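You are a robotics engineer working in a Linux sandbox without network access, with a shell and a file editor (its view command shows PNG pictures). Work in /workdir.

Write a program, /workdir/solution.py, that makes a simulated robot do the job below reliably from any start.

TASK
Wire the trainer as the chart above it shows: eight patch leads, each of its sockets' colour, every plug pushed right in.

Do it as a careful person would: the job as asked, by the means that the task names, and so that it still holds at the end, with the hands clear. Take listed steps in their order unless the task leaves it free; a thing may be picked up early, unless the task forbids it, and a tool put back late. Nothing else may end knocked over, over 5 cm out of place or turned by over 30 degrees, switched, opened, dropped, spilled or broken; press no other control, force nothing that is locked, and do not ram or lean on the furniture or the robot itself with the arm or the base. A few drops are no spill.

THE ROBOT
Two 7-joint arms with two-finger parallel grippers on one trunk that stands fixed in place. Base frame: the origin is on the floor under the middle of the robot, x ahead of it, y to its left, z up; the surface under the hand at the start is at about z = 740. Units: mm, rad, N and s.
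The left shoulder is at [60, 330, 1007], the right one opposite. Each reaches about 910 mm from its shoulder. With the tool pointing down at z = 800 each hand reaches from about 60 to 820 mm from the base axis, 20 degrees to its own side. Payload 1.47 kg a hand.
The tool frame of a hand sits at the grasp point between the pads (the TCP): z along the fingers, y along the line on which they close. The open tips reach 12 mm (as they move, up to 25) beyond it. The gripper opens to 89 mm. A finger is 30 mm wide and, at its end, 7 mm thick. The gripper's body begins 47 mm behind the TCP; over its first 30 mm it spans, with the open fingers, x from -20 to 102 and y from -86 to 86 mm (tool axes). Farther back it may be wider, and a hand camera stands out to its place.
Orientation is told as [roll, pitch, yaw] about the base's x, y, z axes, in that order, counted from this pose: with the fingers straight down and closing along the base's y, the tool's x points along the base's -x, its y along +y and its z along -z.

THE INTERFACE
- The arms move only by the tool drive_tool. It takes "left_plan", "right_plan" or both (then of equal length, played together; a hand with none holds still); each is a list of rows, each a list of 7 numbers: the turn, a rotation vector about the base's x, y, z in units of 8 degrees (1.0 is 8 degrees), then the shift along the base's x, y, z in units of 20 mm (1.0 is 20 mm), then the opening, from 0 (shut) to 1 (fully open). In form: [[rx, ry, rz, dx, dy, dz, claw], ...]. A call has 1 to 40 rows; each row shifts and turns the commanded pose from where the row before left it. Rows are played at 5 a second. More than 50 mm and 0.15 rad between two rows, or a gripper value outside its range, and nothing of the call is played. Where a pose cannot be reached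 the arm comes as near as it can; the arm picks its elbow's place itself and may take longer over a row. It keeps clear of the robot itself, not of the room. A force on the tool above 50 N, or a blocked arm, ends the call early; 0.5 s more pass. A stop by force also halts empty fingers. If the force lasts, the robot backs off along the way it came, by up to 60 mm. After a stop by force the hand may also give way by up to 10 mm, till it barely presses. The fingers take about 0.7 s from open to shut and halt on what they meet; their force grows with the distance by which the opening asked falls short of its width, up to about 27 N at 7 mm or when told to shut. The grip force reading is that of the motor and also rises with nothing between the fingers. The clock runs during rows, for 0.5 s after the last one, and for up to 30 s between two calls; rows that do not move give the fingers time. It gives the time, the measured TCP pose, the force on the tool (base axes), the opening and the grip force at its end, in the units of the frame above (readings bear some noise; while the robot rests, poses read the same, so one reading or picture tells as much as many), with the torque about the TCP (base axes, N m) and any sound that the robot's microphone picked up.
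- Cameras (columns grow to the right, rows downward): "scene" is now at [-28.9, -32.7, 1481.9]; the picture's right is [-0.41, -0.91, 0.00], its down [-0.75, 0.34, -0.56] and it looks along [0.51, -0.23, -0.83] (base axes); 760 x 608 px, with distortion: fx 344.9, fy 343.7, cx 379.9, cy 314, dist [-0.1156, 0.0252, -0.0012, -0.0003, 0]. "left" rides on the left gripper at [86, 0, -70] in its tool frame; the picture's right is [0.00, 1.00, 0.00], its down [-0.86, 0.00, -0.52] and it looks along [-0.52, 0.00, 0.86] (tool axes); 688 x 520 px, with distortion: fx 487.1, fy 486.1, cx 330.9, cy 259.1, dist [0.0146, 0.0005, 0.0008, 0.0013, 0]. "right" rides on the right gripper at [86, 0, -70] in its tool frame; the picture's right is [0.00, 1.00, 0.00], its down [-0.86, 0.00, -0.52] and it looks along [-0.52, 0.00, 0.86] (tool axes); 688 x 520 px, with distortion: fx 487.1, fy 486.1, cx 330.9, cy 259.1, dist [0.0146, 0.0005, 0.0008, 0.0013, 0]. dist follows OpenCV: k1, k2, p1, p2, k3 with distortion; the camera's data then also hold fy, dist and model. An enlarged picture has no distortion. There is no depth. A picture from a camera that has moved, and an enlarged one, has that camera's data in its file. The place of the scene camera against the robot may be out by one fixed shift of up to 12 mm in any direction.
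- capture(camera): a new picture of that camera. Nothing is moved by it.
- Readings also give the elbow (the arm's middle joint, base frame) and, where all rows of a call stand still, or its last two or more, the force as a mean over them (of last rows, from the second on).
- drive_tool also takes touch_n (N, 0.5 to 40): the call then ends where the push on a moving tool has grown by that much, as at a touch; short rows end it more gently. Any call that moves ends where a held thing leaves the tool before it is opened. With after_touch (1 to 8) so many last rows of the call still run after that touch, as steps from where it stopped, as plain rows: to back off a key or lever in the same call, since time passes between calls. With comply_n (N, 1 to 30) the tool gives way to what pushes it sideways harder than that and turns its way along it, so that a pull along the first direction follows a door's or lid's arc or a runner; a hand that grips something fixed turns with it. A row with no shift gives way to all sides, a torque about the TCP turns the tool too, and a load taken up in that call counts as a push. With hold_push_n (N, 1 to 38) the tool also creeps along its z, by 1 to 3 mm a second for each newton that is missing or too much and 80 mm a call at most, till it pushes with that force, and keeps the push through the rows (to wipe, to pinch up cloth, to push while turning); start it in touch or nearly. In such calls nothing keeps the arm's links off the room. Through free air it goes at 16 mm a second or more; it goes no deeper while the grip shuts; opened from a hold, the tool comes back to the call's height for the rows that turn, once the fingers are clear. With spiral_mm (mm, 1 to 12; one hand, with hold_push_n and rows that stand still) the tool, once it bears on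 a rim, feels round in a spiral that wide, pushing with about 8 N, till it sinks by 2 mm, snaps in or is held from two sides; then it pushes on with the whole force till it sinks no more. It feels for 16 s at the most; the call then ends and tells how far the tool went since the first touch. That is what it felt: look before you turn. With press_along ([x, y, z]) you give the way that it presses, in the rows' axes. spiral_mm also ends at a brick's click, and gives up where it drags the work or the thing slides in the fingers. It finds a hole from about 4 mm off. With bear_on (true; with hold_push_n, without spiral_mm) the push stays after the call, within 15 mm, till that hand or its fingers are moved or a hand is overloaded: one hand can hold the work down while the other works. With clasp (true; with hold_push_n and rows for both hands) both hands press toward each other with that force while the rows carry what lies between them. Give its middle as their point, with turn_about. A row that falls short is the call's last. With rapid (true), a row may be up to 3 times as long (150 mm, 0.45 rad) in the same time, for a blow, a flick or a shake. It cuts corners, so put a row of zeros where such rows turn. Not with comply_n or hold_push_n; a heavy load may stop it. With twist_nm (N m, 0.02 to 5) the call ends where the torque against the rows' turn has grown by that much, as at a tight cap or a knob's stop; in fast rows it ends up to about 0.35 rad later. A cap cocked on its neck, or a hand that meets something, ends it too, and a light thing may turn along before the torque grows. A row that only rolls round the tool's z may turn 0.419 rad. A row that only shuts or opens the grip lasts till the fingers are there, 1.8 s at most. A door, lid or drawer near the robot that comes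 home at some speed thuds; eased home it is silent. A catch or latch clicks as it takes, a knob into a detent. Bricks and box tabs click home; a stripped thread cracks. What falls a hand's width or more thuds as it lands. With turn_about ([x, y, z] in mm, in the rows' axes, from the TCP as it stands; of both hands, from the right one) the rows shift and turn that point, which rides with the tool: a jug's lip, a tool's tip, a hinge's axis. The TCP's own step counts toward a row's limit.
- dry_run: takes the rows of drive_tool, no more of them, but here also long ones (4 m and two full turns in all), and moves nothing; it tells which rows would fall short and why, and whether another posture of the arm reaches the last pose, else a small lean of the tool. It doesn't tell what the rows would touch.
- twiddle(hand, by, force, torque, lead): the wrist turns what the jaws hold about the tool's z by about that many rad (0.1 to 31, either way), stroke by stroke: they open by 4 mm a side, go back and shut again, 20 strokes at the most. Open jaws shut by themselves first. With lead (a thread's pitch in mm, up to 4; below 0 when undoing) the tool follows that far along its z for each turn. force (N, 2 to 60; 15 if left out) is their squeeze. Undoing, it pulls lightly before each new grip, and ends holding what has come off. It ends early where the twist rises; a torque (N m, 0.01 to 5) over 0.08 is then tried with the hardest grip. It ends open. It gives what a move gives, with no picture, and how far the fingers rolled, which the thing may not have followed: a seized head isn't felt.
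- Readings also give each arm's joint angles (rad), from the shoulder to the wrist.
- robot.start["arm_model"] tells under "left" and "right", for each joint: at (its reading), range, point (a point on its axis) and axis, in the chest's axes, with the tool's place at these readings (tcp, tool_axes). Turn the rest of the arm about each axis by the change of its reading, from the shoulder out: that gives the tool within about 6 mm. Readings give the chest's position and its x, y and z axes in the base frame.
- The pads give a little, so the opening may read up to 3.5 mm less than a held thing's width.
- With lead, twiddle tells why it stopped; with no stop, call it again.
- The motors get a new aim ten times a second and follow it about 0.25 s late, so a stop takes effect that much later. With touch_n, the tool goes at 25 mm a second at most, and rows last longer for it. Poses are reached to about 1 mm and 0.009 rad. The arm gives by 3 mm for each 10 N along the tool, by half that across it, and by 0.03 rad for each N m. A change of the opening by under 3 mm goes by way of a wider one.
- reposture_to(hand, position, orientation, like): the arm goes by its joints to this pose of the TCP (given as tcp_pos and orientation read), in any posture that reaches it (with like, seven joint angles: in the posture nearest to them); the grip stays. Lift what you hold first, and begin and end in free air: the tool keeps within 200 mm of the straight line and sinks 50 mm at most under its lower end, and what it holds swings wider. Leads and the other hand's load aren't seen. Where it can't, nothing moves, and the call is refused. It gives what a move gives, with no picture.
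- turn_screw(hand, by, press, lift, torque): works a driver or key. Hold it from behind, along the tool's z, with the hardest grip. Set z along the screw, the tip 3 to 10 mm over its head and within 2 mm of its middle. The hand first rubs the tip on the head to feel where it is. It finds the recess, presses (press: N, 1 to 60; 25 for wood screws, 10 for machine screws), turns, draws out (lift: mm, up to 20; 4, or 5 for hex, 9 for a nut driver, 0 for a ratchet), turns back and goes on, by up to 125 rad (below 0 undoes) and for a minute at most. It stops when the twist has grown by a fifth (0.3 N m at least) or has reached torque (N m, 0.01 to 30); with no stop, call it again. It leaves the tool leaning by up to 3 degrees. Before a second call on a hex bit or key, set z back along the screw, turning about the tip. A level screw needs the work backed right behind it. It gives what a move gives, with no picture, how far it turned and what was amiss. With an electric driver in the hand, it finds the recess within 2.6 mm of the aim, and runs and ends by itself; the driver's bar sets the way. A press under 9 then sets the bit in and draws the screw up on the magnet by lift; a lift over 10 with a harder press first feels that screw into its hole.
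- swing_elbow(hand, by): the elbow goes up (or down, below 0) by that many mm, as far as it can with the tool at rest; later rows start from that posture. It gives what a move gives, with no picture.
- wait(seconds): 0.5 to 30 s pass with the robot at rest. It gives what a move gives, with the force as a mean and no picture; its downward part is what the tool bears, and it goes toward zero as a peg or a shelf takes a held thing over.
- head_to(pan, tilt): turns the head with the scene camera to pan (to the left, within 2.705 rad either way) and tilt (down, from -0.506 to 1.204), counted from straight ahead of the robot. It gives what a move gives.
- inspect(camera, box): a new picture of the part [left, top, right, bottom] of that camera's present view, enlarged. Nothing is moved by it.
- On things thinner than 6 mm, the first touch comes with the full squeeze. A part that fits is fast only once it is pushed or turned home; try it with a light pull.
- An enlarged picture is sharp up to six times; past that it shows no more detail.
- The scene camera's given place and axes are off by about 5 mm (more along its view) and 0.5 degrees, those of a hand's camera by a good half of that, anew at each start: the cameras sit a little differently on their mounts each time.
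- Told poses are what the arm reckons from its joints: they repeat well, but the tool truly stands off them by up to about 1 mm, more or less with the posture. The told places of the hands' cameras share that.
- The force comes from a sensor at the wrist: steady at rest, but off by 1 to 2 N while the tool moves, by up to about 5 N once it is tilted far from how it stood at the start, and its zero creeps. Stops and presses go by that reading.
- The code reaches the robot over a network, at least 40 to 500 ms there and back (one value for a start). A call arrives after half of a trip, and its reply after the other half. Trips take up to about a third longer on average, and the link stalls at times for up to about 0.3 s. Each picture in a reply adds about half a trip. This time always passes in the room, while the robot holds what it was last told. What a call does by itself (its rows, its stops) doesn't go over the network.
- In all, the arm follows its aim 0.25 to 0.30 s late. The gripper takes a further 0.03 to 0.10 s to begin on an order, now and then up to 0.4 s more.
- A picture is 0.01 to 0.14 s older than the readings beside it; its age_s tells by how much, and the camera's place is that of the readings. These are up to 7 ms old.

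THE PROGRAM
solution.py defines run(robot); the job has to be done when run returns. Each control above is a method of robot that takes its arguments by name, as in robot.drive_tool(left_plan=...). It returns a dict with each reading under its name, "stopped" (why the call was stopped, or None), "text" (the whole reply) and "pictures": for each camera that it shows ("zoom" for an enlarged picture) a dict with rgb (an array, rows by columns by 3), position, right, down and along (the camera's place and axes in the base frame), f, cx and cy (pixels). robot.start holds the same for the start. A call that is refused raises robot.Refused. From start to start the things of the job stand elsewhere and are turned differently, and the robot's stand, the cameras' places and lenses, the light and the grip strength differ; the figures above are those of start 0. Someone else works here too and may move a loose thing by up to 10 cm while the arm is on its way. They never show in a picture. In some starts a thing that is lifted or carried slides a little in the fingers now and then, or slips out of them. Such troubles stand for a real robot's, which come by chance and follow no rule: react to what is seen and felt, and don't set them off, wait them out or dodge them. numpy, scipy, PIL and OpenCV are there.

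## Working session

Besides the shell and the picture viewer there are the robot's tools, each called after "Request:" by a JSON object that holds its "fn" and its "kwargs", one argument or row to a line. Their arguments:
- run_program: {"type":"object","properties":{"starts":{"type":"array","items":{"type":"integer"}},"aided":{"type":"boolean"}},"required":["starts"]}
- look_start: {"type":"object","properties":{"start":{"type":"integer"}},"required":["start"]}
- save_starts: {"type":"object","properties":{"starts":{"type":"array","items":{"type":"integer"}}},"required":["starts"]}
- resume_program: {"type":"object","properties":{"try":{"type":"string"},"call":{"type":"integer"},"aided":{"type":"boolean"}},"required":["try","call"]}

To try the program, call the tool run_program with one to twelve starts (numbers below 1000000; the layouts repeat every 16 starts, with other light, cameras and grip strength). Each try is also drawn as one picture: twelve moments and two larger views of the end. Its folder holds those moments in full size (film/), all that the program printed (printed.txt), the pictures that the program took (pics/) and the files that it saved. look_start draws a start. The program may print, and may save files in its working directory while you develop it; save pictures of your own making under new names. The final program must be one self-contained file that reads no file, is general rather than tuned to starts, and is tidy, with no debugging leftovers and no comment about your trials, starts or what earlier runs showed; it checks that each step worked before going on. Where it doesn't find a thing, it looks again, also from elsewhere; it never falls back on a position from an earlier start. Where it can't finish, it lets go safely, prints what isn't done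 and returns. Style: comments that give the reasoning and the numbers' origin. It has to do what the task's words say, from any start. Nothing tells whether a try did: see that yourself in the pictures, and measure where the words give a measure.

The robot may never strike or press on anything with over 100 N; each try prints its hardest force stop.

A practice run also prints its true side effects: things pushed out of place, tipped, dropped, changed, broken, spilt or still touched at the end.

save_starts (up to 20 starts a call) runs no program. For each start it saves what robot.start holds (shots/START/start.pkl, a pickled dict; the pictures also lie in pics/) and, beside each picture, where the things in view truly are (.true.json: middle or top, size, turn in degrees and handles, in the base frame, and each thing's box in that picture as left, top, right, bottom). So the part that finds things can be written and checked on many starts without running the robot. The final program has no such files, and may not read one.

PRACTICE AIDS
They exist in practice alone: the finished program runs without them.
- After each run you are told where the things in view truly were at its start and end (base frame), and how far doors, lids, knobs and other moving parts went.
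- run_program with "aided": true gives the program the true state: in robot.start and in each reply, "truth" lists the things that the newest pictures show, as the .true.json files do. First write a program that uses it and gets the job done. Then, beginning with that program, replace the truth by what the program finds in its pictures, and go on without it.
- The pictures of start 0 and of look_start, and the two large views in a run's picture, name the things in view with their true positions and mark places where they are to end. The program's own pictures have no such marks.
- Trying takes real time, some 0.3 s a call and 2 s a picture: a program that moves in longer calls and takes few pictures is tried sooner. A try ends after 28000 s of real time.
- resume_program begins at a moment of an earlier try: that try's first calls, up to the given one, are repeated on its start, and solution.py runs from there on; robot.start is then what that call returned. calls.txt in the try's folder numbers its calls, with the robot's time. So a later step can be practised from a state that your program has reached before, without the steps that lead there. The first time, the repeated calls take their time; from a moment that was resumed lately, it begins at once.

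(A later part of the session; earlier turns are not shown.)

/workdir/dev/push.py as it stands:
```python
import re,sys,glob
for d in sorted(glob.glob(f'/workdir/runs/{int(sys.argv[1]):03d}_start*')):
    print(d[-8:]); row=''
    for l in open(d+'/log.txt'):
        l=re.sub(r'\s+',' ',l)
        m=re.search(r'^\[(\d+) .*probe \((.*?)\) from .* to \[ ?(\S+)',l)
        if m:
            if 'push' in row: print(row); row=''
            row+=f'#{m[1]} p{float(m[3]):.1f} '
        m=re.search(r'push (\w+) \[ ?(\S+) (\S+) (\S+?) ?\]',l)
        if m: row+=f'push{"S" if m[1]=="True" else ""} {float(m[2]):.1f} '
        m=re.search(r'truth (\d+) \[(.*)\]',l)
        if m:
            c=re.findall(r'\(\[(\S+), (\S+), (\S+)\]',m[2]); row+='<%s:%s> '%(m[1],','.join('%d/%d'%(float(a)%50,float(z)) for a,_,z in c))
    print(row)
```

```bash
cd /workdir; cat src/40_trainer.py dev/devlib.py dev/e10.py; cat dev/sum.sh dev/lg.sh dev/pv.py dev/off.py; cat dev/lanes.py
```

```text
def round_blobs(view):
    """Pixel centres of the filled round patches of any lead colour."""
    found = []
    for chance in view.colours().values():
        for outline in cv2.findContours((chance > 0.5).astype(np.uint8), cv2.RETR_EXTERNAL, cv2.CHAIN_APPROX_NONE)[0]:
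            if len(outline) >= 10:
                centre, (a, b), _ = cv2.fitEllipse(outline)
                if a * b > 8 and min(a, b) > 0.5 * max(a, b) \
                        and abs(cv2.contourArea(outline) / (np.pi * a * b / 4) - 1) < 0.12:
                    found.append(centre)
    return np.array(found).reshape(-1, 2)


def find_trainer(view, bench_z):
    """The bench frame from the grid of sockets in a wide picture, or None."""
    blobs = round_blobs(view)
    if len(blobs) < 12:
        return None
    # Every blob is tried as every socket, at each turn of the trainer.
    best = (0, None, None)
    for yaw in np.radians(np.arange(-45, 46, 3)):
        grid = Bench(np.zeros(3), yaw).point(SOCKETS)
        origins = np.vstack([view.on_plane(blobs, (bench_z + g[2]) * UP) - g for g in grid])
        gaps = np.linalg.norm(view.project(origins[:, None] + grid)[:, :, None] - blobs, axis=3).min(2)
        gaps *= np.linalg.norm(origins - view.eye, axis=1)[:, None] / view.K[0, 0]
        score = np.clip(15 - gaps, 0, None).sum(1)
        if score.max() > best[0]:
            best = (score.max(), origins[score.argmax()], yaw)
    if best[1] is None:
        return None
    x = np.r_[best[1], best[2]]
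    for limit in (15, 6):
        gaps = np.linalg.norm(view.project(Bench(x[:3], x[3]).point(SOCKETS))[:, None] - blobs, axis=2)
        seen = gaps.min(1) * np.linalg.norm(x[:3] - view.eye) / view.K[0, 0] < limit
        # With an end column unseen the grid could as well lie one pitch further on.
        if seen.sum() < 12 or not seen[[0, 8]].any() or not seen[[7, 15]].any():
            return None
        match = blobs[gaps.argmin(1)[seen]]
        x = least_squares(lambda x: (view.project(Bench(x[:3], x[3]).point(SOCKETS[seen])) - match).ravel(),
                          x, loss="soft_l1", x_scale=[1, 1, 1, 0.01]).x
    return Bench(x[:3], x[3])


def socket_colours(view, bench):
    """The colour of each socket's ring, None where it is hidden."""
    t = np.linspace(0, 2 * np.pi, 16, endpoint=False)[:, None]
    rings = bench.point(SOCKETS[:, None] + 5.8 * (np.cos(t) * FACE_UP + np.sin(t) * [0, 1, 0]))
    share = np.array([view.sample(chance, rings).mean(1) for chance in view.colours().values()])
    return [list(COLOURS)[s.argmax()] if s.max() > 0.55 else None for s in share.T]


def face_patch(view, bench, image, centre, half, step):
    """A square of the trainer's face, seen straight on: rows go up the slope, columns to the left."""
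    t = np.arange(-half, half + step / 2, step)
    return view.sample(image, bench.point(centre + t[:, None, None] * FACE_UP + t[None, :, None] * [0, 1, 0])), t


def find_ring(view, bench, socket, colour, reach=9.0):
    """Where a socket's ring lies on the face as this picture shows it (bench frame), or None.
    A lead or a finger may cover up to about a third of its rim."""
    step = 0.3
    if colour is None or not view.shows(bench.point(SOCKETS[socket]), 20):
        return None
    patch, t = face_patch(view, bench, view.colours()[colour], SOCKETS[socket], reach + 13, step)
    k = np.arange(-40, 41) * step
    r = np.hypot(k[:, None], k)
    band, beyond = (r > 4.0) & (r < RING_R - 0.5), (r > RING_R + 0.7) & (r < 12)
    score = cv2.filter2D(patch, -1, (band / band.sum() - beyond / beyond.sum()).astype(np.float32))
    score[np.hypot(t[:, None], t) > reach] = -1
    if score.max() < 0.45:
        return None
    centre = np.array(np.unravel_index(score.argmax(), score.shape), float)
    # The rim, where the colour falls to half, is sampled all round and a circle is fitted to it.
    a = np.linspace(0, 2 * np.pi, 60, endpoint=False)
    ways, radii = np.column_stack([np.cos(a), np.sin(a)]), np.arange(RING_R - 2.4, RING_R + 2.41, 0.2)
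    spokes = ndimage.map_coordinates(patch, (centre + ways[:, None] * radii[:, None] / step).transpose(2, 0, 1), order=1)
    clean = (spokes[:, :4].min(1) > 0.6) & (spokes[:, -4:].max(1) < 0.3)
    if clean.sum() < 36:
        return None
    rim = radii[0] + 0.2 * ((spokes > 0.5).sum(1) - 0.5)
    fit = least_squares(lambda x: (ways @ x[:2] + x[2] - rim)[clean], [0, 0, RING_R], loss="cauchy", f_scale=0.2)
    if (np.abs(fit.fun) < 0.4).sum() < 34 or abs(fit.x[2] - RING_R) > 0.9:
        return None
    up, left = t[0] + centre * step + fit.x[:2]
    return SOCKETS[socket] + up * FACE_UP + [0, left, 0]


def ring_pixels(view, bench, colours, sockets=range(16), reach=9.0):
    """{socket: pixel} for the rings that a hand camera's picture shows clearly."""
    rings = {s: find_ring(view, bench, s, colours[s], reach) for s in sockets}
    return {s: view.project(bench.point(p)) for s, p in rings.items() if p is not None}


def refit_bench(bench, sightings, free_yaw=True):
    """The bench frame that best fits [(view, {socket: pixel})], held lightly to the old one."""
    def misfit(x):
        trial = Bench(x[:3], x[3])
        off = [(view.project(trial.point(SOCKETS[list(seen)])) - np.array(list(seen.values()))).ravel()
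               for view, seen in sightings if seen]
        return np.concatenate(off + [(x[:3] - bench.origin) * 0.05, [(x[3] - bench.yaw) * (5 if free_yaw else 500)]])

    x = least_squares(misfit, np.r_[bench.origin, bench.yaw], loss="soft_l1", x_scale=[1, 1, 1, 0.01]).x
    return Bench(x[:3], x[3])


def read_chart(view, bench, colours):
    """The (upper socket, lower socket) pairs that the chart joins, or None if it can't be read.

    The chart draws the sockets as two rows of eight dots in the trainer's order, and each lead as
    a straight line in its colour. It is read in its own plane, at 1 mm a pixel."""
    left, up = np.arange(230, -230, -1.0), np.arange(330, 0, -1.0)
    board = bench.point(CHART_FOOT + up[:, None, None] * CHART_UP + left[None, :, None] * [0, 1, 0])
    maps = {name: view.sample(chance, board) for name, chance in view.colours().items()}
    disc = cv2.getStructuringElement(cv2.MORPH_ELLIPSE, (17, 17)).astype(np.float32)
    dots = []
    for name, chance in maps.items():
        # Lines fill under half of a 17 mm disc, even where they cross. The key's bars pass for
        # dots, but they come below the sixteen real ones.
        labels, n = ndimage.label(cv2.filter2D(chance, -1, disc / disc.sum()) > 0.6)
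        dots += [(*ndimage.center_of_mass(labels == k), name) for k in range(1, n + 1)]
    dots.sort(key=lambda d: d[0])
    if len(dots) < 16:
        return None
    dots = sorted(dots[:8], key=lambda d: d[1]) + sorted(dots[8:16], key=lambda d: d[1])
    if [d[2] for d in dots] != list(colours):
        return None
    pairs, t = [], np.linspace(0.15, 0.85, 50)[:, None]
    for upper in range(8):
        drawn = {}
        near = ndimage.maximum_filter(maps[colours[upper]], 5)
        for lower in range(8, 16):
            if colours[lower] == colours[upper]:
                line = np.array(dots[upper][:2]) * (1 - t) + np.array(dots[lower][:2]) * t
                drawn[lower] = (ndimage.map_coordinates(near, line.T, order=1) > 0.2).mean()
        lower = max(drawn, key=drawn.get)
        if drawn.pop(lower) < 0.75 or max(drawn.values(), default=0) > 0.6:
            return None
        pairs.append((upper, lower))
    return pairs if len({lower for _, lower in pairs}) == 8 else None


import time, pickle
np.set_printoptions(precision=2, suppress=True, linewidth=170)
DEV = {"t": time.time(), "t0": time.time(), "n": 0, "verbose": True}
def DEV_log(*a):
    with open(DEV.get("file", "log.txt"), "a") as f: print(f"[{DEV['n']} {DEV.get('clock', 0):.0f}s {time.time()-DEV['t0']:.0f}r]", *a, file=f)
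def DEV_call(rig, name, args, reply):
    DEV["n"] += 1; DEV["name"]=name; t = time.time(); c = rig.now.get("clock", 0)
    if reply.get("pictures"):
        keep = {k: v for k, v in rig.now.items() if k not in ("pictures", "arm_model", "text")}
        keep["pictures"] = {k: {**p, "rgb": cv2.imencode(".jpg", p["rgb"][..., ::-1], [1, 97, cv2.IMWRITE_JPEG_SAMPLING_FACTOR, cv2.IMWRITE_JPEG_SAMPLING_FACTOR_444])[1]} for k, p in reply["pictures"].items()}
        keep["mounts"] = {h: (m.eye, m.axes) for h, m in getattr(rig, "mounts", {}).items()}
        b = getattr(rig, "bench", None); keep["bench"] = b and (b.origin, b.yaw)
        pickle.dump(keep, open(f"c{DEV['n']:04d}.pkl", "wb"))
    if DEV["verbose"] or reply.get("stopped"):
        h = args.get("hand") or ("left" if "left_plan" in args else "right" if "right_plan" in args else None)
        if h: DEV_log("   ", name, h, f"{c-DEV.get('clock',0):.1f}s {t-DEV['t']:.1f}r", rig.pose(h)[0], "F", rig.force(h), "w", rig.width(h), "q", rig.joints(h), (reply.get("stopped") or "").replace("the force on the tool changed by as much as was asked; the commanded pose now lies on the row's line, as far along as the tool got","TOUCH")[:300],
            [l for l in reply.get("text","").splitlines() if not l.startswith(("left_","right_","chest","head ","clock","truth","stopped"))] or "")
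    DEV["t"] = t; DEV["clock"] = c
def DEV_err(rig,hand):
    p,a=rig.pose(hand); q,b=rig.aim[hand]
    with open("err.txt","a") as f: print(DEV['n'],DEV['name'],*(p-q).round(2),round(np.degrees(angle_between(a,b)),2),round(float(np.linalg.norm(rig.force(hand))),1),int(bool(rig.now.get("stopped"))),file=f)
def DEV_shot(job):
    rig=job.rig
    if "box" not in DEV:
        v=View(rig.picture("scene")); uv=v.project(job.bench.point([[x,y,z] for x,z in ((-260,0),(70,180)) for y in (-330,330)]))
        DEV["box"]=[*np.maximum(uv.min(0),0),*np.minimum(uv.max(0),v.size)]
    rig.zoom(DEV["box"]); DEV_log("shot")
def DEV_truth(job,way):
    if "truth" not in job.rig.robot.start or not DEV.get("truth"): return
    r=job.rig.robot.capture(camera=way.hand); hole=job.bench.point(SOCKETS[way.socket])
    t=[x for x in r.get("truth",[]) if x["name"].endswith("plug") and np.linalg.norm(np.array(x["centre"])-hole)<30]
    DEV_log("truth",way.socket,[(x["centre"],x.get("foot_top_z"),x.get("tilt")) for x in t])
DEV["truth"]=True
#!/bin/bash
# sum.sh run start [pattern]
grep -v -e "     reposture_to" -e "     drive_tool" /workdir/runs/$(printf %03d $1)_start$2/log.txt | grep -E "${3:-.}" | cut -c1-${4:-190}
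#!/bin/bash
# lg.sh run start from to
awk -v a=$3 -v b=$4 '{n=substr($1,2)+0; if ($1 ~ /^\[[0-9]+$/ && n>=a && n<=b) print}' /workdir/runs/$(printf %03d $1)_start$2/log.txt | sed -e 's/\["[a-z]* joints allow[^"]*",\? \?\]\?//' -e 's/  */ /g' | cut -c1-${5:-210}
# pv.py cols width run:start:call ... -> tmp/a.png
exec(open('/workdir/dev/off.py').read())
c,w=int(sys.argv[1]),int(sys.argv[2]); ims=[]
for a in sys.argv[3:]:
    r,s,n=map(int,a.split(':'))
    fs=sorted(glob.glob(f'/workdir/runs/{r:03d}_start{s}/c*.pkl')); ns=[int(f[-8:-4]) for f in fs]; n=max(k for k in ns if k<=n)
    v,pose,b,st=load(r,n,s); im=v.rgb[...,::-1].copy()
    if pose is not None: im=im[::-1,::-1].copy()
    h=int(w*520/688); k=min(w/im.shape[1],h/im.shape[0]); im=cv2.resize(im,None,fx=k,fy=k,interpolation=cv2.INTER_AREA)
    o=np.zeros((h,w,3),np.uint8); o[:im.shape[0],:im.shape[1]]=im[:h,:w]; cv2.putText(o,f'{r}:{s}:{n}',(4,14),0,0.5,(0,0,255),1); ims.append(o)
while len(ims)%c: ims.append(ims[0]*0)
cv2.imwrite('/workdir/tmp/a.png',np.vstack([np.hstack(ims[i:i+c]) for i in range(0,len(ims),c)]))
import glob,sys,os
for _f in sorted(glob.glob('/workdir/src/*.py')): exec(compile(open(_f).read(),_f,'exec'))
exec(open('/workdir/dev/devlib.py').read())
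def load(run,n,st="*"):
    s=pickle.load(open(glob.glob(f'/workdir/runs/{run:03d}_start{st}/c{n:04d}.pkl')[0],'rb')); (cam,p),=s['pictures'].items(); p['rgb']=cv2.imdecode(p['rgb'],1)[...,::-1].copy(); v=View(p); pose=None
    if cam in HANDS:
        pose=(np.array(s[cam+'_tcp_pos']),Rotation.from_euler('xyz',s[cam+'_orientation']).as_matrix()@TOOL_DOWN)
        if cam in s['mounts']: m=Mount(p,pose); m.eye,m.axes=s['mounts'][cam]; v=m.view(p,pose,s[cam+'_grip_width'])
    return v,pose,(Bench(*s['bench']) if s['bench'] else None),s
def start(s): return pickle.load(open(f'/workdir/shots/{s}/start.pkl','rb'))
DEV['file']='/dev/stdout'

cols=[{'r':'red','b':'blue','y':'yellow','g':'green'}[k] for k in 'rbyyygggbryygygg']
def draw(v,plugs,mask=None,k=1):
    im=v.rgb[...,::-1].copy()
    if mask is not None: im[mask>0]=im[mask>0]//2
    im=cv2.resize(im,None,fx=k,fy=k,interpolation=cv2.INTER_CUBIC)
    P=lambda p:((v.project(p)+0.5)*k-0.5)
    for p in plugs:
        cv2.polylines(im,[(cv2.convexHull(P(p.rims()).astype(np.float32))*16).astype(np.int32)],True,(255,0,255),1,cv2.LINE_AA,4)
        a,b=P(p.at(np.array([0,-16.]))).astype(int); cv2.line(im,tuple(a),tuple(b),(255,255,0),1); cv2.putText(im,'%.2f'%p.outline,tuple(b),0,0.4,(0,0,0),1)
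    return im
__name__="x"
exec(open('/workdir/dev/feas.py').read())
DEV['file']='/dev/null'
ims=[]
C={'red':(0,0,255),'green':(0,160,0),'yellow':(0,200,220),'blue':(255,0,0)}
for s in map(int,sys.argv[1:]):
    job=fake(s); b=job.bench
    P2=lambda p:(int(450-b.local(p)[1]),int(200-b.local(p)[0]))
    im=np.full((460,900,3),255,np.uint8); cv2.rectangle(im,(450-184,80),(450+184,268),(128,128,128),1); cv2.line(im,(0,455),(900,455),(0,0,0))
    for c,m in job.litter.maps.items():
        for q in job.litter.cells[m]: cv2.circle(im,P2(b.point(q)),1,C[c])
    for p in job.litter.plugs: cv2.line(im,P2(p.at(5)),P2(p.at(28)),C[p.colour],12)
    for n,(upper,lower) in enumerate(((7,12),(3,13),(5,14),(6,15),(2,11),(4,10))):
        hand=HANDS[lower>11]
        way=job.ways_in(lower,hand)[0]; second=job.ways_in(upper,way.hand)
        c=sorted([p for p in job.litter.plugs if p.colour==cols[lower] and (job.bench.local(p.face)[1]>0)==(hand=="left")],key=lambda p:abs(job.bench.local(p.face)[1])/200+max(0,job.bench.local(p.face)[0]+100)/100)
        p=c[0]; r=job.plan_lead(p,way,second) if n in (0,1,4) else None
        job.litter=job.litter.without(job.bench,p); cv2.putText(im,str(lower),P2(p.at(-25)),0,0.45,(0,0,0),1)
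        if r: cv2.line(im,P2(r.free.at(0)),P2(r.free.at(42)),(255,0,255),3); cv2.putText(im,f"{lower}:{r.cost:.1f}",P2(r.free.at(0)),0,0.45,(255,0,255),1)
        job.plugged|={upper,lower}; job.rig.loops.append(job.bench.point((SOCKETS[upper] + SOCKETS[lower]) / 2 + [-85, 0, 25]))
    cv2.putText(im,str(s),(10,130),0,1,(0,0,0),2); ims.append(im[100:,50:850])
cv2.imwrite('/workdir/tmp/a.png',np.vstack([np.hstack(ims[i:i+2]) for i in range(0,len(ims),2)]))
```

```bash
cd /workdir; ls runs | tail; ls runs/014_start4 | head -20; ls runs/014_start4/film; cat dev/feas.py; dev/sum.sh 14 4 "===|SETBACK|lay |free plug \[|move plug|way in" 150
```

```text
012_start4
012_start5
012_start9
013_start4
013_start5
013_start9
014_start12
014_start13
014_start14
014_start4
c0001.pkl
c0002.pkl
c0005.pkl
c0008.pkl
c0009.pkl
c0012.pkl
c0015.pkl
c0019.pkl
c0031.pkl
c0049.pkl
c0054.pkl
c0056.pkl
c0064.pkl
c0082.pkl
c0084.pkl
c0085.pkl
c0087.pkl
c0089.pkl
c0100.pkl
c0122.pkl
00_0s.png
01_39s.png
02_78s.png
03_129s.png
04_184s.png
05_256s.png
06_355s.png
07_487s.png
08_641s.png
09_791s.png
10_927s.png
11_1066s.png
exec(open('/workdir/dev/off.py').read())
B=pickle.load(open('/workdir/tmp/benches.pkl','rb')); P=pickle.load(open('/workdir/tmp/plugs.pkl','rb'))
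def fake(s):
    st=start(s); job=Job.__new__(Job); rig=job.rig=Rig.__new__(Rig)
    rig.now=dict(st); rig.arms={h:Arm(st,h) for h in HANDS}; rig.parked=set(); rig.loops=[]; rig.bench=Bench([*B[s][0][:2],740],B[s][1]); rig.aim={}
    job.litter=Litter(); job.plugged=set(); job.colours=cols; job.failed=[]; job.laid={}
    plugs=[Plug(*p) for side in P[s] for p in side]
    job.litter.plugs=plugs
    for p in plugs:
        m=min((q for q in plugs if q is not p and q.colour==p.colour),key=lambda q:abs(np.linalg.norm(q.face-p.face)-38)+50*(1-q.pin@p.pin))
        pts=np.vstack([p.at(np.arange(-10,150,1.0)),np.linspace(p.at(150),m.at(150),40)])
        for o in (-2,0,2): job.litter.maps[p.colour][job.litter.index(job.bench,pts+[o,0,0])]=True
    return job
if __name__=="__main__":
  DEV['file']='/dev/null'
  for s in map(int,sys.argv[1:]):
    job=fake(s); out=[]
    for upper,lower in ((7,12),(3,13),(5,14),(6,15),(2,11),(4,10),(0,9),(1,8)):
        t=time.time(); hand=HANDS[lower>11]
        way=job.ways_in(lower,hand)[0]; second=job.ways_in(upper,way.hand)
        c=sorted([p for p in job.litter.plugs if p.colour==cols[lower] and (job.bench.local(p.face)[1]>0)==(hand=="left")],key=lambda p:abs(job.bench.local(p.face)[1])/200+max(0,job.bench.local(p.face)[0]+100)/100)
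        r=None
        for p in c[:2]:
            r=job.plan_lead(p,way,second)
            if r: break
        if c: job.litter=job.litter.without(job.bench,p)
        hd=r and round(np.degrees(np.arctan2(*(r.lay[0][1]@usual_hold(None).pin)[1::-1])))
        out.append(f"{lower}:"+(f"{r.cost:.1f}/{r.plan.cost:.1f}({job.bench.local(r.free.face)[0]:.0f},{job.bench.local(r.free.face)[1]-SOCKETS[lower,1]:.0f})h{hd}" if r else f"NONE{np.round(job.bench.local(p.face)[:2])}")+f" {time.time()-t:.0f}s")
        job.plugged|={upper,lower}; job.rig.loops.append(job.bench.point((SOCKETS[upper] + SOCKETS[lower]) / 2 + [-85, 0, 25]))
    print(s," | ".join(out),flush=True)
[12 18s 33r] === lead 7 12
[12 18s 33r] way in 12 right 0.0 -80
[12 18s 33r] way in 12 left 0.0 80
[12 18s 33r] way in 7 right 0.1 -33
[12 18s 33r] way in 7 left 0.1 33
[15 25s 43r] lay [-157.38 -156.95    6.5 ] 4.5 [-135.    91.     6.5] [0. 1. 0.]
[54 99s 197r] way in 7 right 0.1 -33
[54 99s 197r] way in 7 left 0.1 33
[54 99s 197r] free plug [-108.91  123.64    6.5 ] [0.86 0.51 0.  ] planned [-135.    91.     6.5] [0. 1. 0.]
[85 143s 288r] === lead 3 13
[85 143s 288r] way in 13 right 0.0 -80
[85 143s 288r] way in 13 left 2.7 33
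[85 143s 288r] way in 3 right 0.1 -33
[85 143s 288r] way in 3 left 0.1 33
[87 146s 292r] lay [ -53.2 -272.2    6.5] 1.4 [-195.  -265.     6.5] [-0. -1.  0.]
[126 243s 548r] way in 3 right 0.1 -33
[126 243s 548r] way in 3 left 0.1 33
[126 243s 548r] free plug [-189.13 -257.05    6.5 ] [-0.63 -0.78  0.  ] planned [-195.  -265.     6.5] [-0. -1.  0.]
[148 279s 621r] === lead 5 14
[148 279s 621r] way in 14 right 0.2 -80
[148 279s 621r] way in 14 left 2.7 33
[148 279s 621r] way in 5 right 0.1 -33
[148 279s 621r] way in 5 left 0.1 33
[150 281s 625r] lay [-140.95 -230.05    6.5 ] 0.9 [-175.  -277.     6.5] [-0. -1.  0.]
[209 382s 862r] way in 5 right 0.1 -33
[209 382s 862r] way in 5 left 0.1 33
[209 382s 862r] free plug [-113.19 -271.51    6.5 ] [-0.42 -0.91  0.  ] planned [-175.  -277.     6.5] [-0. -1.  0.]
[209 382s 864r] move plug green [-113.19 -271.51    6.5 ] to [-170.  -195.     6.5] [-0.91  0.42  0.  ] {'slant': 75, 'twist': 0} 0.0
[219 404s 901r] SETBACK the free plug had to be turned first
[221 408s 907r] way in 5 right 0.1 -33
[221 408s 907r] way in 5 left 0.1 33
[221 408s 907r] free plug [-171.23 -203.06    6.5 ] [-1.    0.06  0.  ] planned [-170.  -195.     6.5] [-0.91  0.42  0.  ]
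[247 452s 995r] === lead 6 15
[247 452s 995r] way in 15 right 0.0 -80
[247 452s 995r] way in 15 left 3.1 40
[247 452s 995r] way in 6 right 0.4 -33
[247 452s 995r] way in 6 left 0.4 33
[249 454s 999r] lay [  31.04 -280.24    6.5 ] 1.0 [-175.  -319.     6.5] [-0. -1.  0.]
[287 527s 1134r] way in 6 right 0.4 -33
[287 527s 1134r] way in 6 left 0.4 33
[287 527s 1134r] free plug [-124.78 -318.38    6.5 ] [-0.48 -0.88  0.  ] planned [-175.  -319.     6.5] [-0. -1.  0.]
[287 527s 1137r] move plug green [-124.78 -318.38    6.5 ] to [-170.  -267.     6.5] [-0.48 -0.88  0.  ] {'slant': 75, 'twist': 0} 0.0
[300 550s 1164r] SETBACK the free plug had to be turned first
[302 555s 1170r] way in 6 left 0.4 33
[302 555s 1170r] way in 6 right 0.4 -33
[302 555s 1170r] free plug [-171.86 -269.24    6.5 ] [-0.59 -0.81  0.  ] planned [-170.  -267.     6.5] [-0.48 -0.88  0.  ]
[332 609s 1263r] === lead 2 11
[332 609s 1263r] way in 11 left 0.0 80
[332 609s 1263r] way in 11 right 3.1 -40
[332 609s 1263r] way in 2 left 0.1 33
[332 609s 1263r] way in 2 right 0.9 -33
[335 613s 1270r] lay [-171.75  140.98    6.5 ] 1.6 [-195.   193.     6.5] [0. 1. 0.]
[376 687s 1391r] way in 2 left 0.1 33
[376 687s 1391r] way in 2 right 0.8 -33
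[376 687s 1391r] free plug [-199.54  217.77    6.5 ] [-0.17  0.99  0.  ] planned [-195.   193.     6.5] [0. 1. 0.]
[402 727s 1455r] === lead 4 10
[402 727s 1455r] way in 10 left 0.0 80
[402 727s 1455r] way in 10 right 3.4 -40
[402 727s 1455r] way in 4 left 0.4 33
[402 727s 1455r] way in 4 right 0.4 -33
[404 729s 1459r] lay [-135.09  218.66    6.5 ] 1.0 [-175.   235.     6.5] [0. 1. 0.]
[437 794s 1587r] way in 4 left 0.4 33
[437 794s 1587r] way in 4 right 0.4 -33
[437 794s 1587r] free plug [-159.09  227.92    6.5 ] [0.01 1.   0.  ] planned [-175.   235.     6.5] [0. 1. 0.]
[467 841s 1667r] === lead 0 9
[467 841s 1667r] way in 9 left 0.0 80
[467 841s 1667r] way in 9 right 3.4 -40
[467 841s 1667r] way in 0 left 0.1 33
[467 841s 1667r] way in 0 right 0.6 -47
[469 843s 1672r] lay [-114.5   142.15    6.5 ] 1.0 [-175.   277.     6.5] [0. 1. 0.]
[501 901s 1787r] way in 0 left 0.1 33
[501 901s 1788r] way in 0 right 0.6 -47
[501 901s 1788r] free plug [-130.69  224.59    6.5 ] [0.27 0.96 0.  ] planned [-175.   277.     6.5] [0. 1. 0.]
[528 943s 1860r] === lead 1 8
[528 943s 1860r] way in 8 left 0.0 80
[528 943s 1860r] way in 8 right 3.1 -40
[528 943s 1860r] way in 1 left 0.4 33
[528 943s 1860r] way in 1 right 1.4 -40
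[530 945s 1864r] lay [ 24.39 281.08   6.5 ] 0.6 [-175.   319.     6.5] [0. 1. 0.]
[566 1011s 1986r] way in 1 left 0.4 33
[566 1011s 1986r] way in 1 right 1.3 -40
[566 1011s 1986r] free plug [-139.27  289.3     6.5 ] [-0.21  0.98  0.  ] planned [-175.   319.     6.5] [0. 1. 0.]
```

View /workdir/runs/014_start4/film.png

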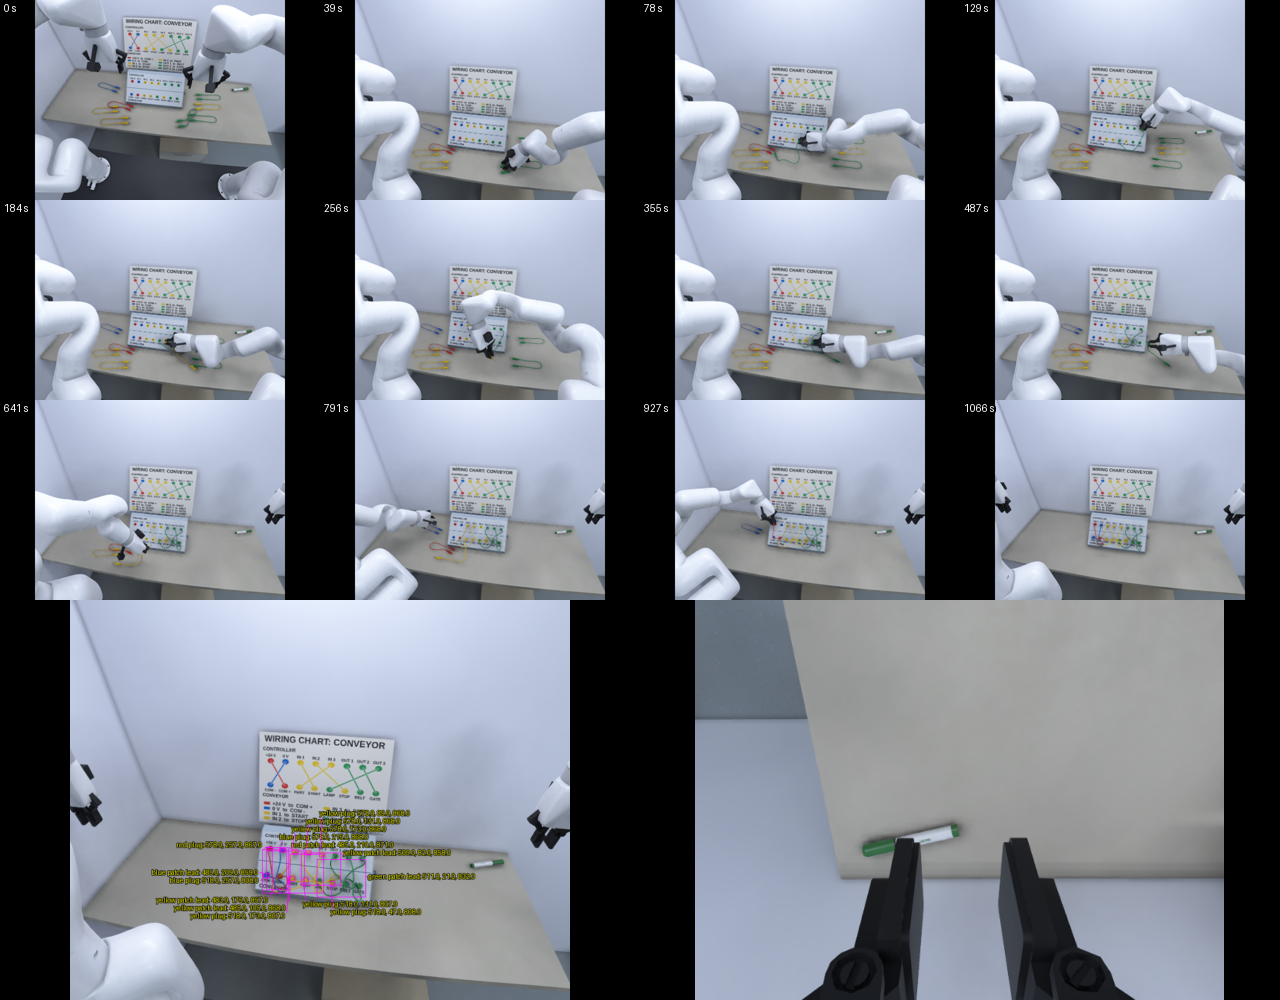

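```bash
cd /workdir; python dev/push.py 14 | cut -c1-200 | head -80; grep -ho "heard[^']*" runs/01[2-4]_start*/log.txt | sort | uniq -c; grep -h -A1 "touch " runs/01[2-4]_start*/log.txt | grep -o " w [0-9.]*" | sort -k2 -n | uniq -c | tr '\n' ';'
```

```text
_start12
#31 p8.6 pushS 15.5 <12:> push 17.3 <12:> push 18.3 <12:> 
#60 p8.2 pushS 18.9 <7:> push 20.0 <7:> push 21.1 <7:> push 21.6 <7:> 
#97 p8.5 pushS 16.8 <13:18/808> push 18.4 <13:18/808> push 20.6 <13:18/808> push 21.2 <13:18/808> 
#164 p8.7 pushS 15.9 <13:18/808> push 16.6 <13:18/808> 
#237 p8.5 pushS 15.4 <13:18/808> push 16.5 <13:18/808> push 17.3 <13:18/808> 
#271 p9.4 push 22.8 <14:> 
#296 p7.9 push 16.5 <14:> push 18.1 <14:> push 20.1 <14:> push 21.3 <14:> push 21.4 <14:> 
#335 p8.5 pushS 15.7 <5:> push 17.9 <5:> push 18.7 <5:> 
#380 p9.7 push 21.7 <15:> push 21.4 <15:> 
#411 p8.1 pushS 17.8 <6:> push 19.2 <6:> push 20.3 <6:> push 21.1 <6:> 
#448 p8.3 pushS 15.5 <11:18/807> push 17.2 <11:18/808> push 18.9 <11:18/808> push 20.4 <11:18/808> push 20.6 <11:18/808> 
#506 p8.7 pushS 16.5 <11:18/807> push 18.7 <11:18/808> push 21.2 <11:18/808> push 22.5 <11:18/808> push 22.6 <11:18/807> 
#542 p7.6 pushS 17.7 <2:28/867> push 18.5 <2:28/868> 
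#573 p8.4 push 14.5 <10:17/809> pushS 16.7 <10:17/809> push 18.5 <10:17/809> push 21.7 <10:18/808> push 21.7 <10:18/809> 
#636 p8.7 pushS 14.2 <10:16/810> push 16.8 <10:16/810> push 20.8 <10:17/809> push 22.1 <10:17/809> push 21.5 <10:16/810> 
#684 p8.6 pushS 15.8 <4:28/868> push 17.5 <4:28/868> push 18.4 <4:28/868> 
#719 p8.8 pushS 15.8 <9:18/808> push 17.5 <9:18/808> push 18.3 <9:18/808> 
#746 p8.2 pushS 15.5 <0:28/868> push 16.8 <0:28/868> push 18.1 <0:28/868> push 19.3 <0:28/868> push 20.6 <0:28/868> 
#812 p8.6 pushS 16.1 <8:18/808> push 18.6 <8:18/808> push 19.5 <8:18/808> 
#840 p9.0 pushS 16.6 <1:28/868> push 21.3 <1:28/868> push 21.5 <1:28/868> 
_start13
#30 p7.5 push 13.9 <12:> push 15.9 <12:> push 19.0 <12:> pushS 19.9 <12:> 
#80 p8.8 pushS 19.9 <7:> push 20.8 <7:> 
#109 p8.4 push 12.5 <13:15/811> push 14.9 <13:15/810> pushS 20.1 <13:18/808> push 19.8 <13:18/808> 
#144 p8.9 pushS 18.8 <3:28/868> push 20.1 <3:28/868> push 21.3 <3:28/867> push 22.0 <3:28/868> 
#180 p8.0 pushS 19.1 <14:> push 21.6 <14:> push 22.3 <14:> 
#208 p7.4 pushS 17.9 <5:> push 19.1 <5:> push 21.2 <5:> push 22.6 <5:> push 22.5 <5:> 
#260 p8.5 pushS 20.0 <15:> push 21.7 <15:> push 22.0 <15:> 
#288 p7.0 pushS 16.5 <6:> push 18.7 <6:> push 20.8 <6:> push 21.9 <6:> push 22.0 <6:> 
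#351 p8.8 pushS 18.5 <11:18/808> push 19.4 <11:18/808> 
#374 p8.7 pushS 18.1 <2:28/868> push 18.8 <2:28/868> 
#423 p9.2 pushS 18.9 <10:17/810> push 21.6 <10:17/809> push 22.6 <10:17/809> 
#460 p8.3 pushS 18.8 <10:18/808> push 19.9 <10:18/808> push 21.3 <10:18/808> push 22.3 <10:18/808> 
_start14
#32 p8.5 pushS 17.2 <12:> push 20.2 <12:> push 21.7 <12:> push 22.1 <12:> 
#64 p8.8 pushS 18.6 <7:> push 20.0 <7:> push 22.2 <7:> push 22.5 <7:> 
#102 p9.0 pushS 17.6 <13:18/807> push 20.6 <13:18/807> push 22.0 <13:18/808> push 23.0 <13:18/808> push 23.3 <13:18/808> 
#162 p8.5 pushS 16.4 <13:18/808> push 17.9 <13:18/808> push 18.9 <13:18/808> push 20.8 <13:18/808> push 22.2 <13:18/807> 
#236 p9.0 pushS 16.5 <13:18/808> push 17.9 <13:18/807> push 19.5 <13:18/808> push 21.5 <13:18/808> push 22.1 <13:18/808> 
#289 p9.1 pushS 18.2 <14:> push 20.4 <14:> push 21.7 <14:> push 22.7 <14:> 
#321 p9.2 pushS 17.9 <5:> push 20.5 <5:> push 21.5 <5:> 
#352 p8.8 pushS 18.8 <15:> push 21.8 <15:> push 22.2 <15:> 
#380 p8.1 pushS 18.7 <6:> push 20.6 <6:> push 22.6 <6:> push 22.7 <6:> 
#419 p8.7 pushS 16.8 <11:18/808> push 19.3 <11:18/808> push 21.2 <11:18/808> push 23.0 <11:18/807> push 23.0 <11:18/807> 
#510 p7.7 pushS 14.3 <11:18/808> push 15.8 <11:18/808> push 16.9 <11:18/808> push 17.5 <11:18/807> 
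#547 p8.2 pushS 16.4 <2:28/868> push 20.5 <2:28/867> push 22.6 <2:28/867> push 23.0 <2:28/867> 
#584 p7.3 pushS 14.4 <10:18/808> push 17.9 <10:18/807> push 20.0 <10:18/808> push 20.4 <10:18/807> 
#616 p7.5 pushS 15.5 <4:28/868> push 17.2 <4:28/868> push 18.7 <4:28/867> push 20.3 <4:28/867> push 20.9 <4:28/867> 
#816 p8.1 pushS 17.4 <8:18/807> push 20.0 <8:18/807> push 20.0 <8:18/807> 
#844 p8.8 pushS 18.7 <1:28/867> push 19.6 <1:28/867> 
4_start4
#33 p8.0 pushS 14.6 <12:> push 16.8 <12:> push 18.8 <12:> push 19.3 <12:> 
#66 p8.8 pushS 16.0 <7:> push 17.8 <7:> push 19.0 <7:> push 19.9 <7:> 
#102 p8.2 pushS 16.2 <13:18/808> push 19.0 <13:18/808> push 20.9 <13:18/808> push 22.0 <13:18/808> push 22.3 <13:18/808> 
#138 p8.4 pushS 19.9 <3:28/868> push 20.7 <3:28/868> 
#168 p8.2 push 13.9 <14:> push 16.1 <14:> push 18.1 <14:> push 19.8 <14:> push 21.4 <14:> 
#197 p10.1 push 21.6 <14:> push 21.9 <14:> 
#233 p8.3 pushS 19.1 <5:> push 21.4 <5:> push 21.6 <5:> 
#264 p8.3 pushS 16.7 <15:> push 19.1 <15:> push 20.5 <15:> push 22.2 <15:> push 21.9 <15:> 
#314 p9.2 pushS 17.4 <6:> push 19.9 <6:> push 21.5 <6:> push 21.8 <6:> 
#352 p8.5 pushS 17.8 <11:18/807> push 19.6 <11:18/807> push 20.7 <11:18/808> push 22.2 <11:18/808> push 22.2 <11:18/807> 
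#388 p8.5 pushS 16.9 <2:28/868> push 18.2 <2:28/868> push 19.0 <2:28/868> 
#421 p8.3 pushS 15.7 <10:18/807> push 19.0 <10:18/808> push 19.4 <10:18/807> 
#449 p8.5 pushS 16.2 <4:28/868> push 18.3 <4:28/867> push 19.8 <4:28/867> push 20.7 <4:28/868> 
#486 p9.2 pushS 18.7 <9:18/808> push 21.0 <9:18/808> push 21.4 <9:18/808> 
#514 p8.2 pushS 17.5 <0:28/868> push 19.5 <0:28/868> push 20.4 <0:28/868> 
#547 p8.4 pushS 18.1 <8:18/808> push 19.9 <8:18/808> push 21.5 <8:18/808> push 22.1 <8:18/808> 
#578 p9.1 pushS 17.3 <1:28/868> push 18.9 <1:28/868> push 21.7 <1:28/867> push 21.9 <1:28/868> 
      9 heard: pop
    117 heard: snap
      1 heard: thud
      1  w 0.0;      2  w 2.3;      2  w 2.4;      1  w 4.6;      1  w 9.5;     14  w 11.9;    101  w 12.0;     14  w 12.2;      2  w 12.3;      2  w 12.5;      6  w 12.7;      4  w 12.8;
```

```bash
cd /workdir; for s in 4 12 13 14; do grep "gripped" runs/014_start$s/log.txt | awk -v s=$s '{print s":"substr($1,2), $6,$7,$9,$10}' | tr '\n' ';'; echo; done; grep -ho "the [a-z ]*left the[^;]*" runs/01[2-4]_start*/log.txt | cut -c1-150 | sort | uniq -c | head
```

```text
4:31 -1.3 (98) 0.5 (0.156);4:64 -1.5 (97) -0.2 (0.111);4:100 -1.9 (42) -0.2 (0.161);4:136 -2.4 (78) -1.8 (0.064);4:166 -1.1 (90) -0.3 (0.151);4:191 -3.9 (105) -2.6 (0.091);4:231 -1.6 (107) -1.1 (0.083);4:262 -1.6 (74) -0.3 (0.144);4:312 -1.8 (110) -0.9 (0.090);4:348 -1.4 (99) -0.6 (0.164);4:386 -1.3 (92) -0.2 (0.121);4:417 -2.4 (48) -0.0 (0.196);4:447 -1.4 (76) -0.1 (0.119);4:482 -1.3 (139) -0.3 (0.163);4:512 -1.3 (113) -0.0 (0.108);4:543 -1.9 (110) -1.0 (0.144);4:576 -1.7 (108) -0.6 (0.098);
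12:29 -1.3 (119) 0.1 (0.170);12:58 -2.3 (92) -1.5 (0.096);12:95 -0.8 (95) -1.4 (0.167);12:162 -1.7 (84) 0.6 (0.181);12:235 0.4 (83) 2.7 (0.172);12:269 -1.1 (22) 5.2 (0.026);12:294 -2.1 (96) -1.3 (0.174);12:333 -1.6 (114) -0.3 (0.121);12:378 -4.2 (125) 3.9 (0.176);12:409 -1.7 (93) -1.4 (0.117);12:446 -0.2 (104) -0.8 (0.212);12:502 -2.8 (90) 0.1 (0.211);12:540 -1.8 (113) -0.8 (0.116);12:567 -1.5 (103) -0.2 (0.198);12:630 -0.5 (100) 1.4 (0.181);12:682 -1.2 (85) -0.3 (0.142);12:713 -1.2 (121) -0.2 (0.184);12:744 -1.4 (126) -0.2 (0.119);12:808 -0.3 (54) -0.5 (0.192);12:838 -0.9 (127) -0.1 (0.114);
13:28 -1.6 (36) -1.5 (0.080);13:78 -2.4 (80) -0.4 (0.086);13:107 -0.8 (30) -1.6 (0.113);13:142 -1.7 (64) -0.2 (0.085);13:178 -2.5 (72) -1.1 (0.110);13:206 -2.1 (69) -1.0 (0.062);13:258 -2.7 (73) -1.5 (0.103);13:286 -2.0 (63) -0.9 (0.065);13:325 -5.2 (24) 5.2 (0.043);13:347 -0.0 (63) -0.0 (0.132);13:372 -1.9 (71) -0.0 (0.089);13:421 -3.4 (65) 0.2 (0.122);13:454 -1.3 (70) -0.0 (0.132);
14:30 -1.3 (100) -0.1 (0.177);14:62 -1.9 (106) -0.8 (0.089);14:100 -1.4 (88) -0.0 (0.218);14:160 -0.4 (79) 1.6 (0.231);14:234 -0.0 (78) 1.8 (0.207);14:287 -1.9 (82) 0.1 (0.183);14:319 -1.7 (85) -0.6 (0.078);14:350 -1.5 (72) -0.2 (0.179);14:378 -2.3 (77) -1.0 (0.076);14:417 -1.6 (64) -0.1 (0.135);14:506 0.8 (61) 3.2 (0.145);14:545 -3.2 (75) -1.2 (0.079);14:582 -1.6 (65) 0.8 (0.191);14:614 -1.1 (52) 0.5 (0.092);14:812 -1.9 (108) -0.6 (0.141);14:842 -1.8 (92) -0.4 (0.088);
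      6 the held thing left the tool
```

```bash
cd /workdir; python dev/pv.py 3 460 14:12:269 14:13:325 14:12:378 14:13:107 14:12:235 14:4:64; grep -h "left the tool" runs/014_start*/log.txt | cut -c1-330
```

```text
[505 936s 1885r]     drive_tool left 1.5s 4.5r [418.3 427.9 925.6] F [ 2.3 -1.8  1.7] w 0.0 q [ 0.47  0.44 -1.38  2.26  1.11  1.85  2.69] stopped in row 5 (left hand): the held thing left the tool; the commanded pose is now the measured one ["left joints allow a turn about the tool's z of: [5.76, -0.349]"]
[125 232s 479r]     drive_tool right 2.0s 4.5r [ 451.2 -264.8  978.7] F [-0.2 -0.1  0.1] w 25.8 q [-1.49  0.21  1.03  2.41 -1.96 -0.94 -0.54] stopped in row 7 (right hand): the held thing left the tool; the commanded pose is now the measured one ["right joints allow a turn about the tool's z of: [3.491, -3.491]", 'stops so far: 
[214 389s 794r]     reposture_to right 2.4s 6.3r [ 579.4   68.6 1061.9] F [-0.1 -0.4 -1.5] w 0.0 q [-0.44  1.19  1.84  1.72  1.56 -0.69  0.81] stopped (right hand): the held thing left the tool; the commanded pose is now the measured one ['heard: thud', 'stops so far: 1, the hardest at 69 N']
[214 391s 794r] SETBACK the right arm was stopped: stopped (right hand): the held thing left the tool; the commanded pose is now the measured one
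```

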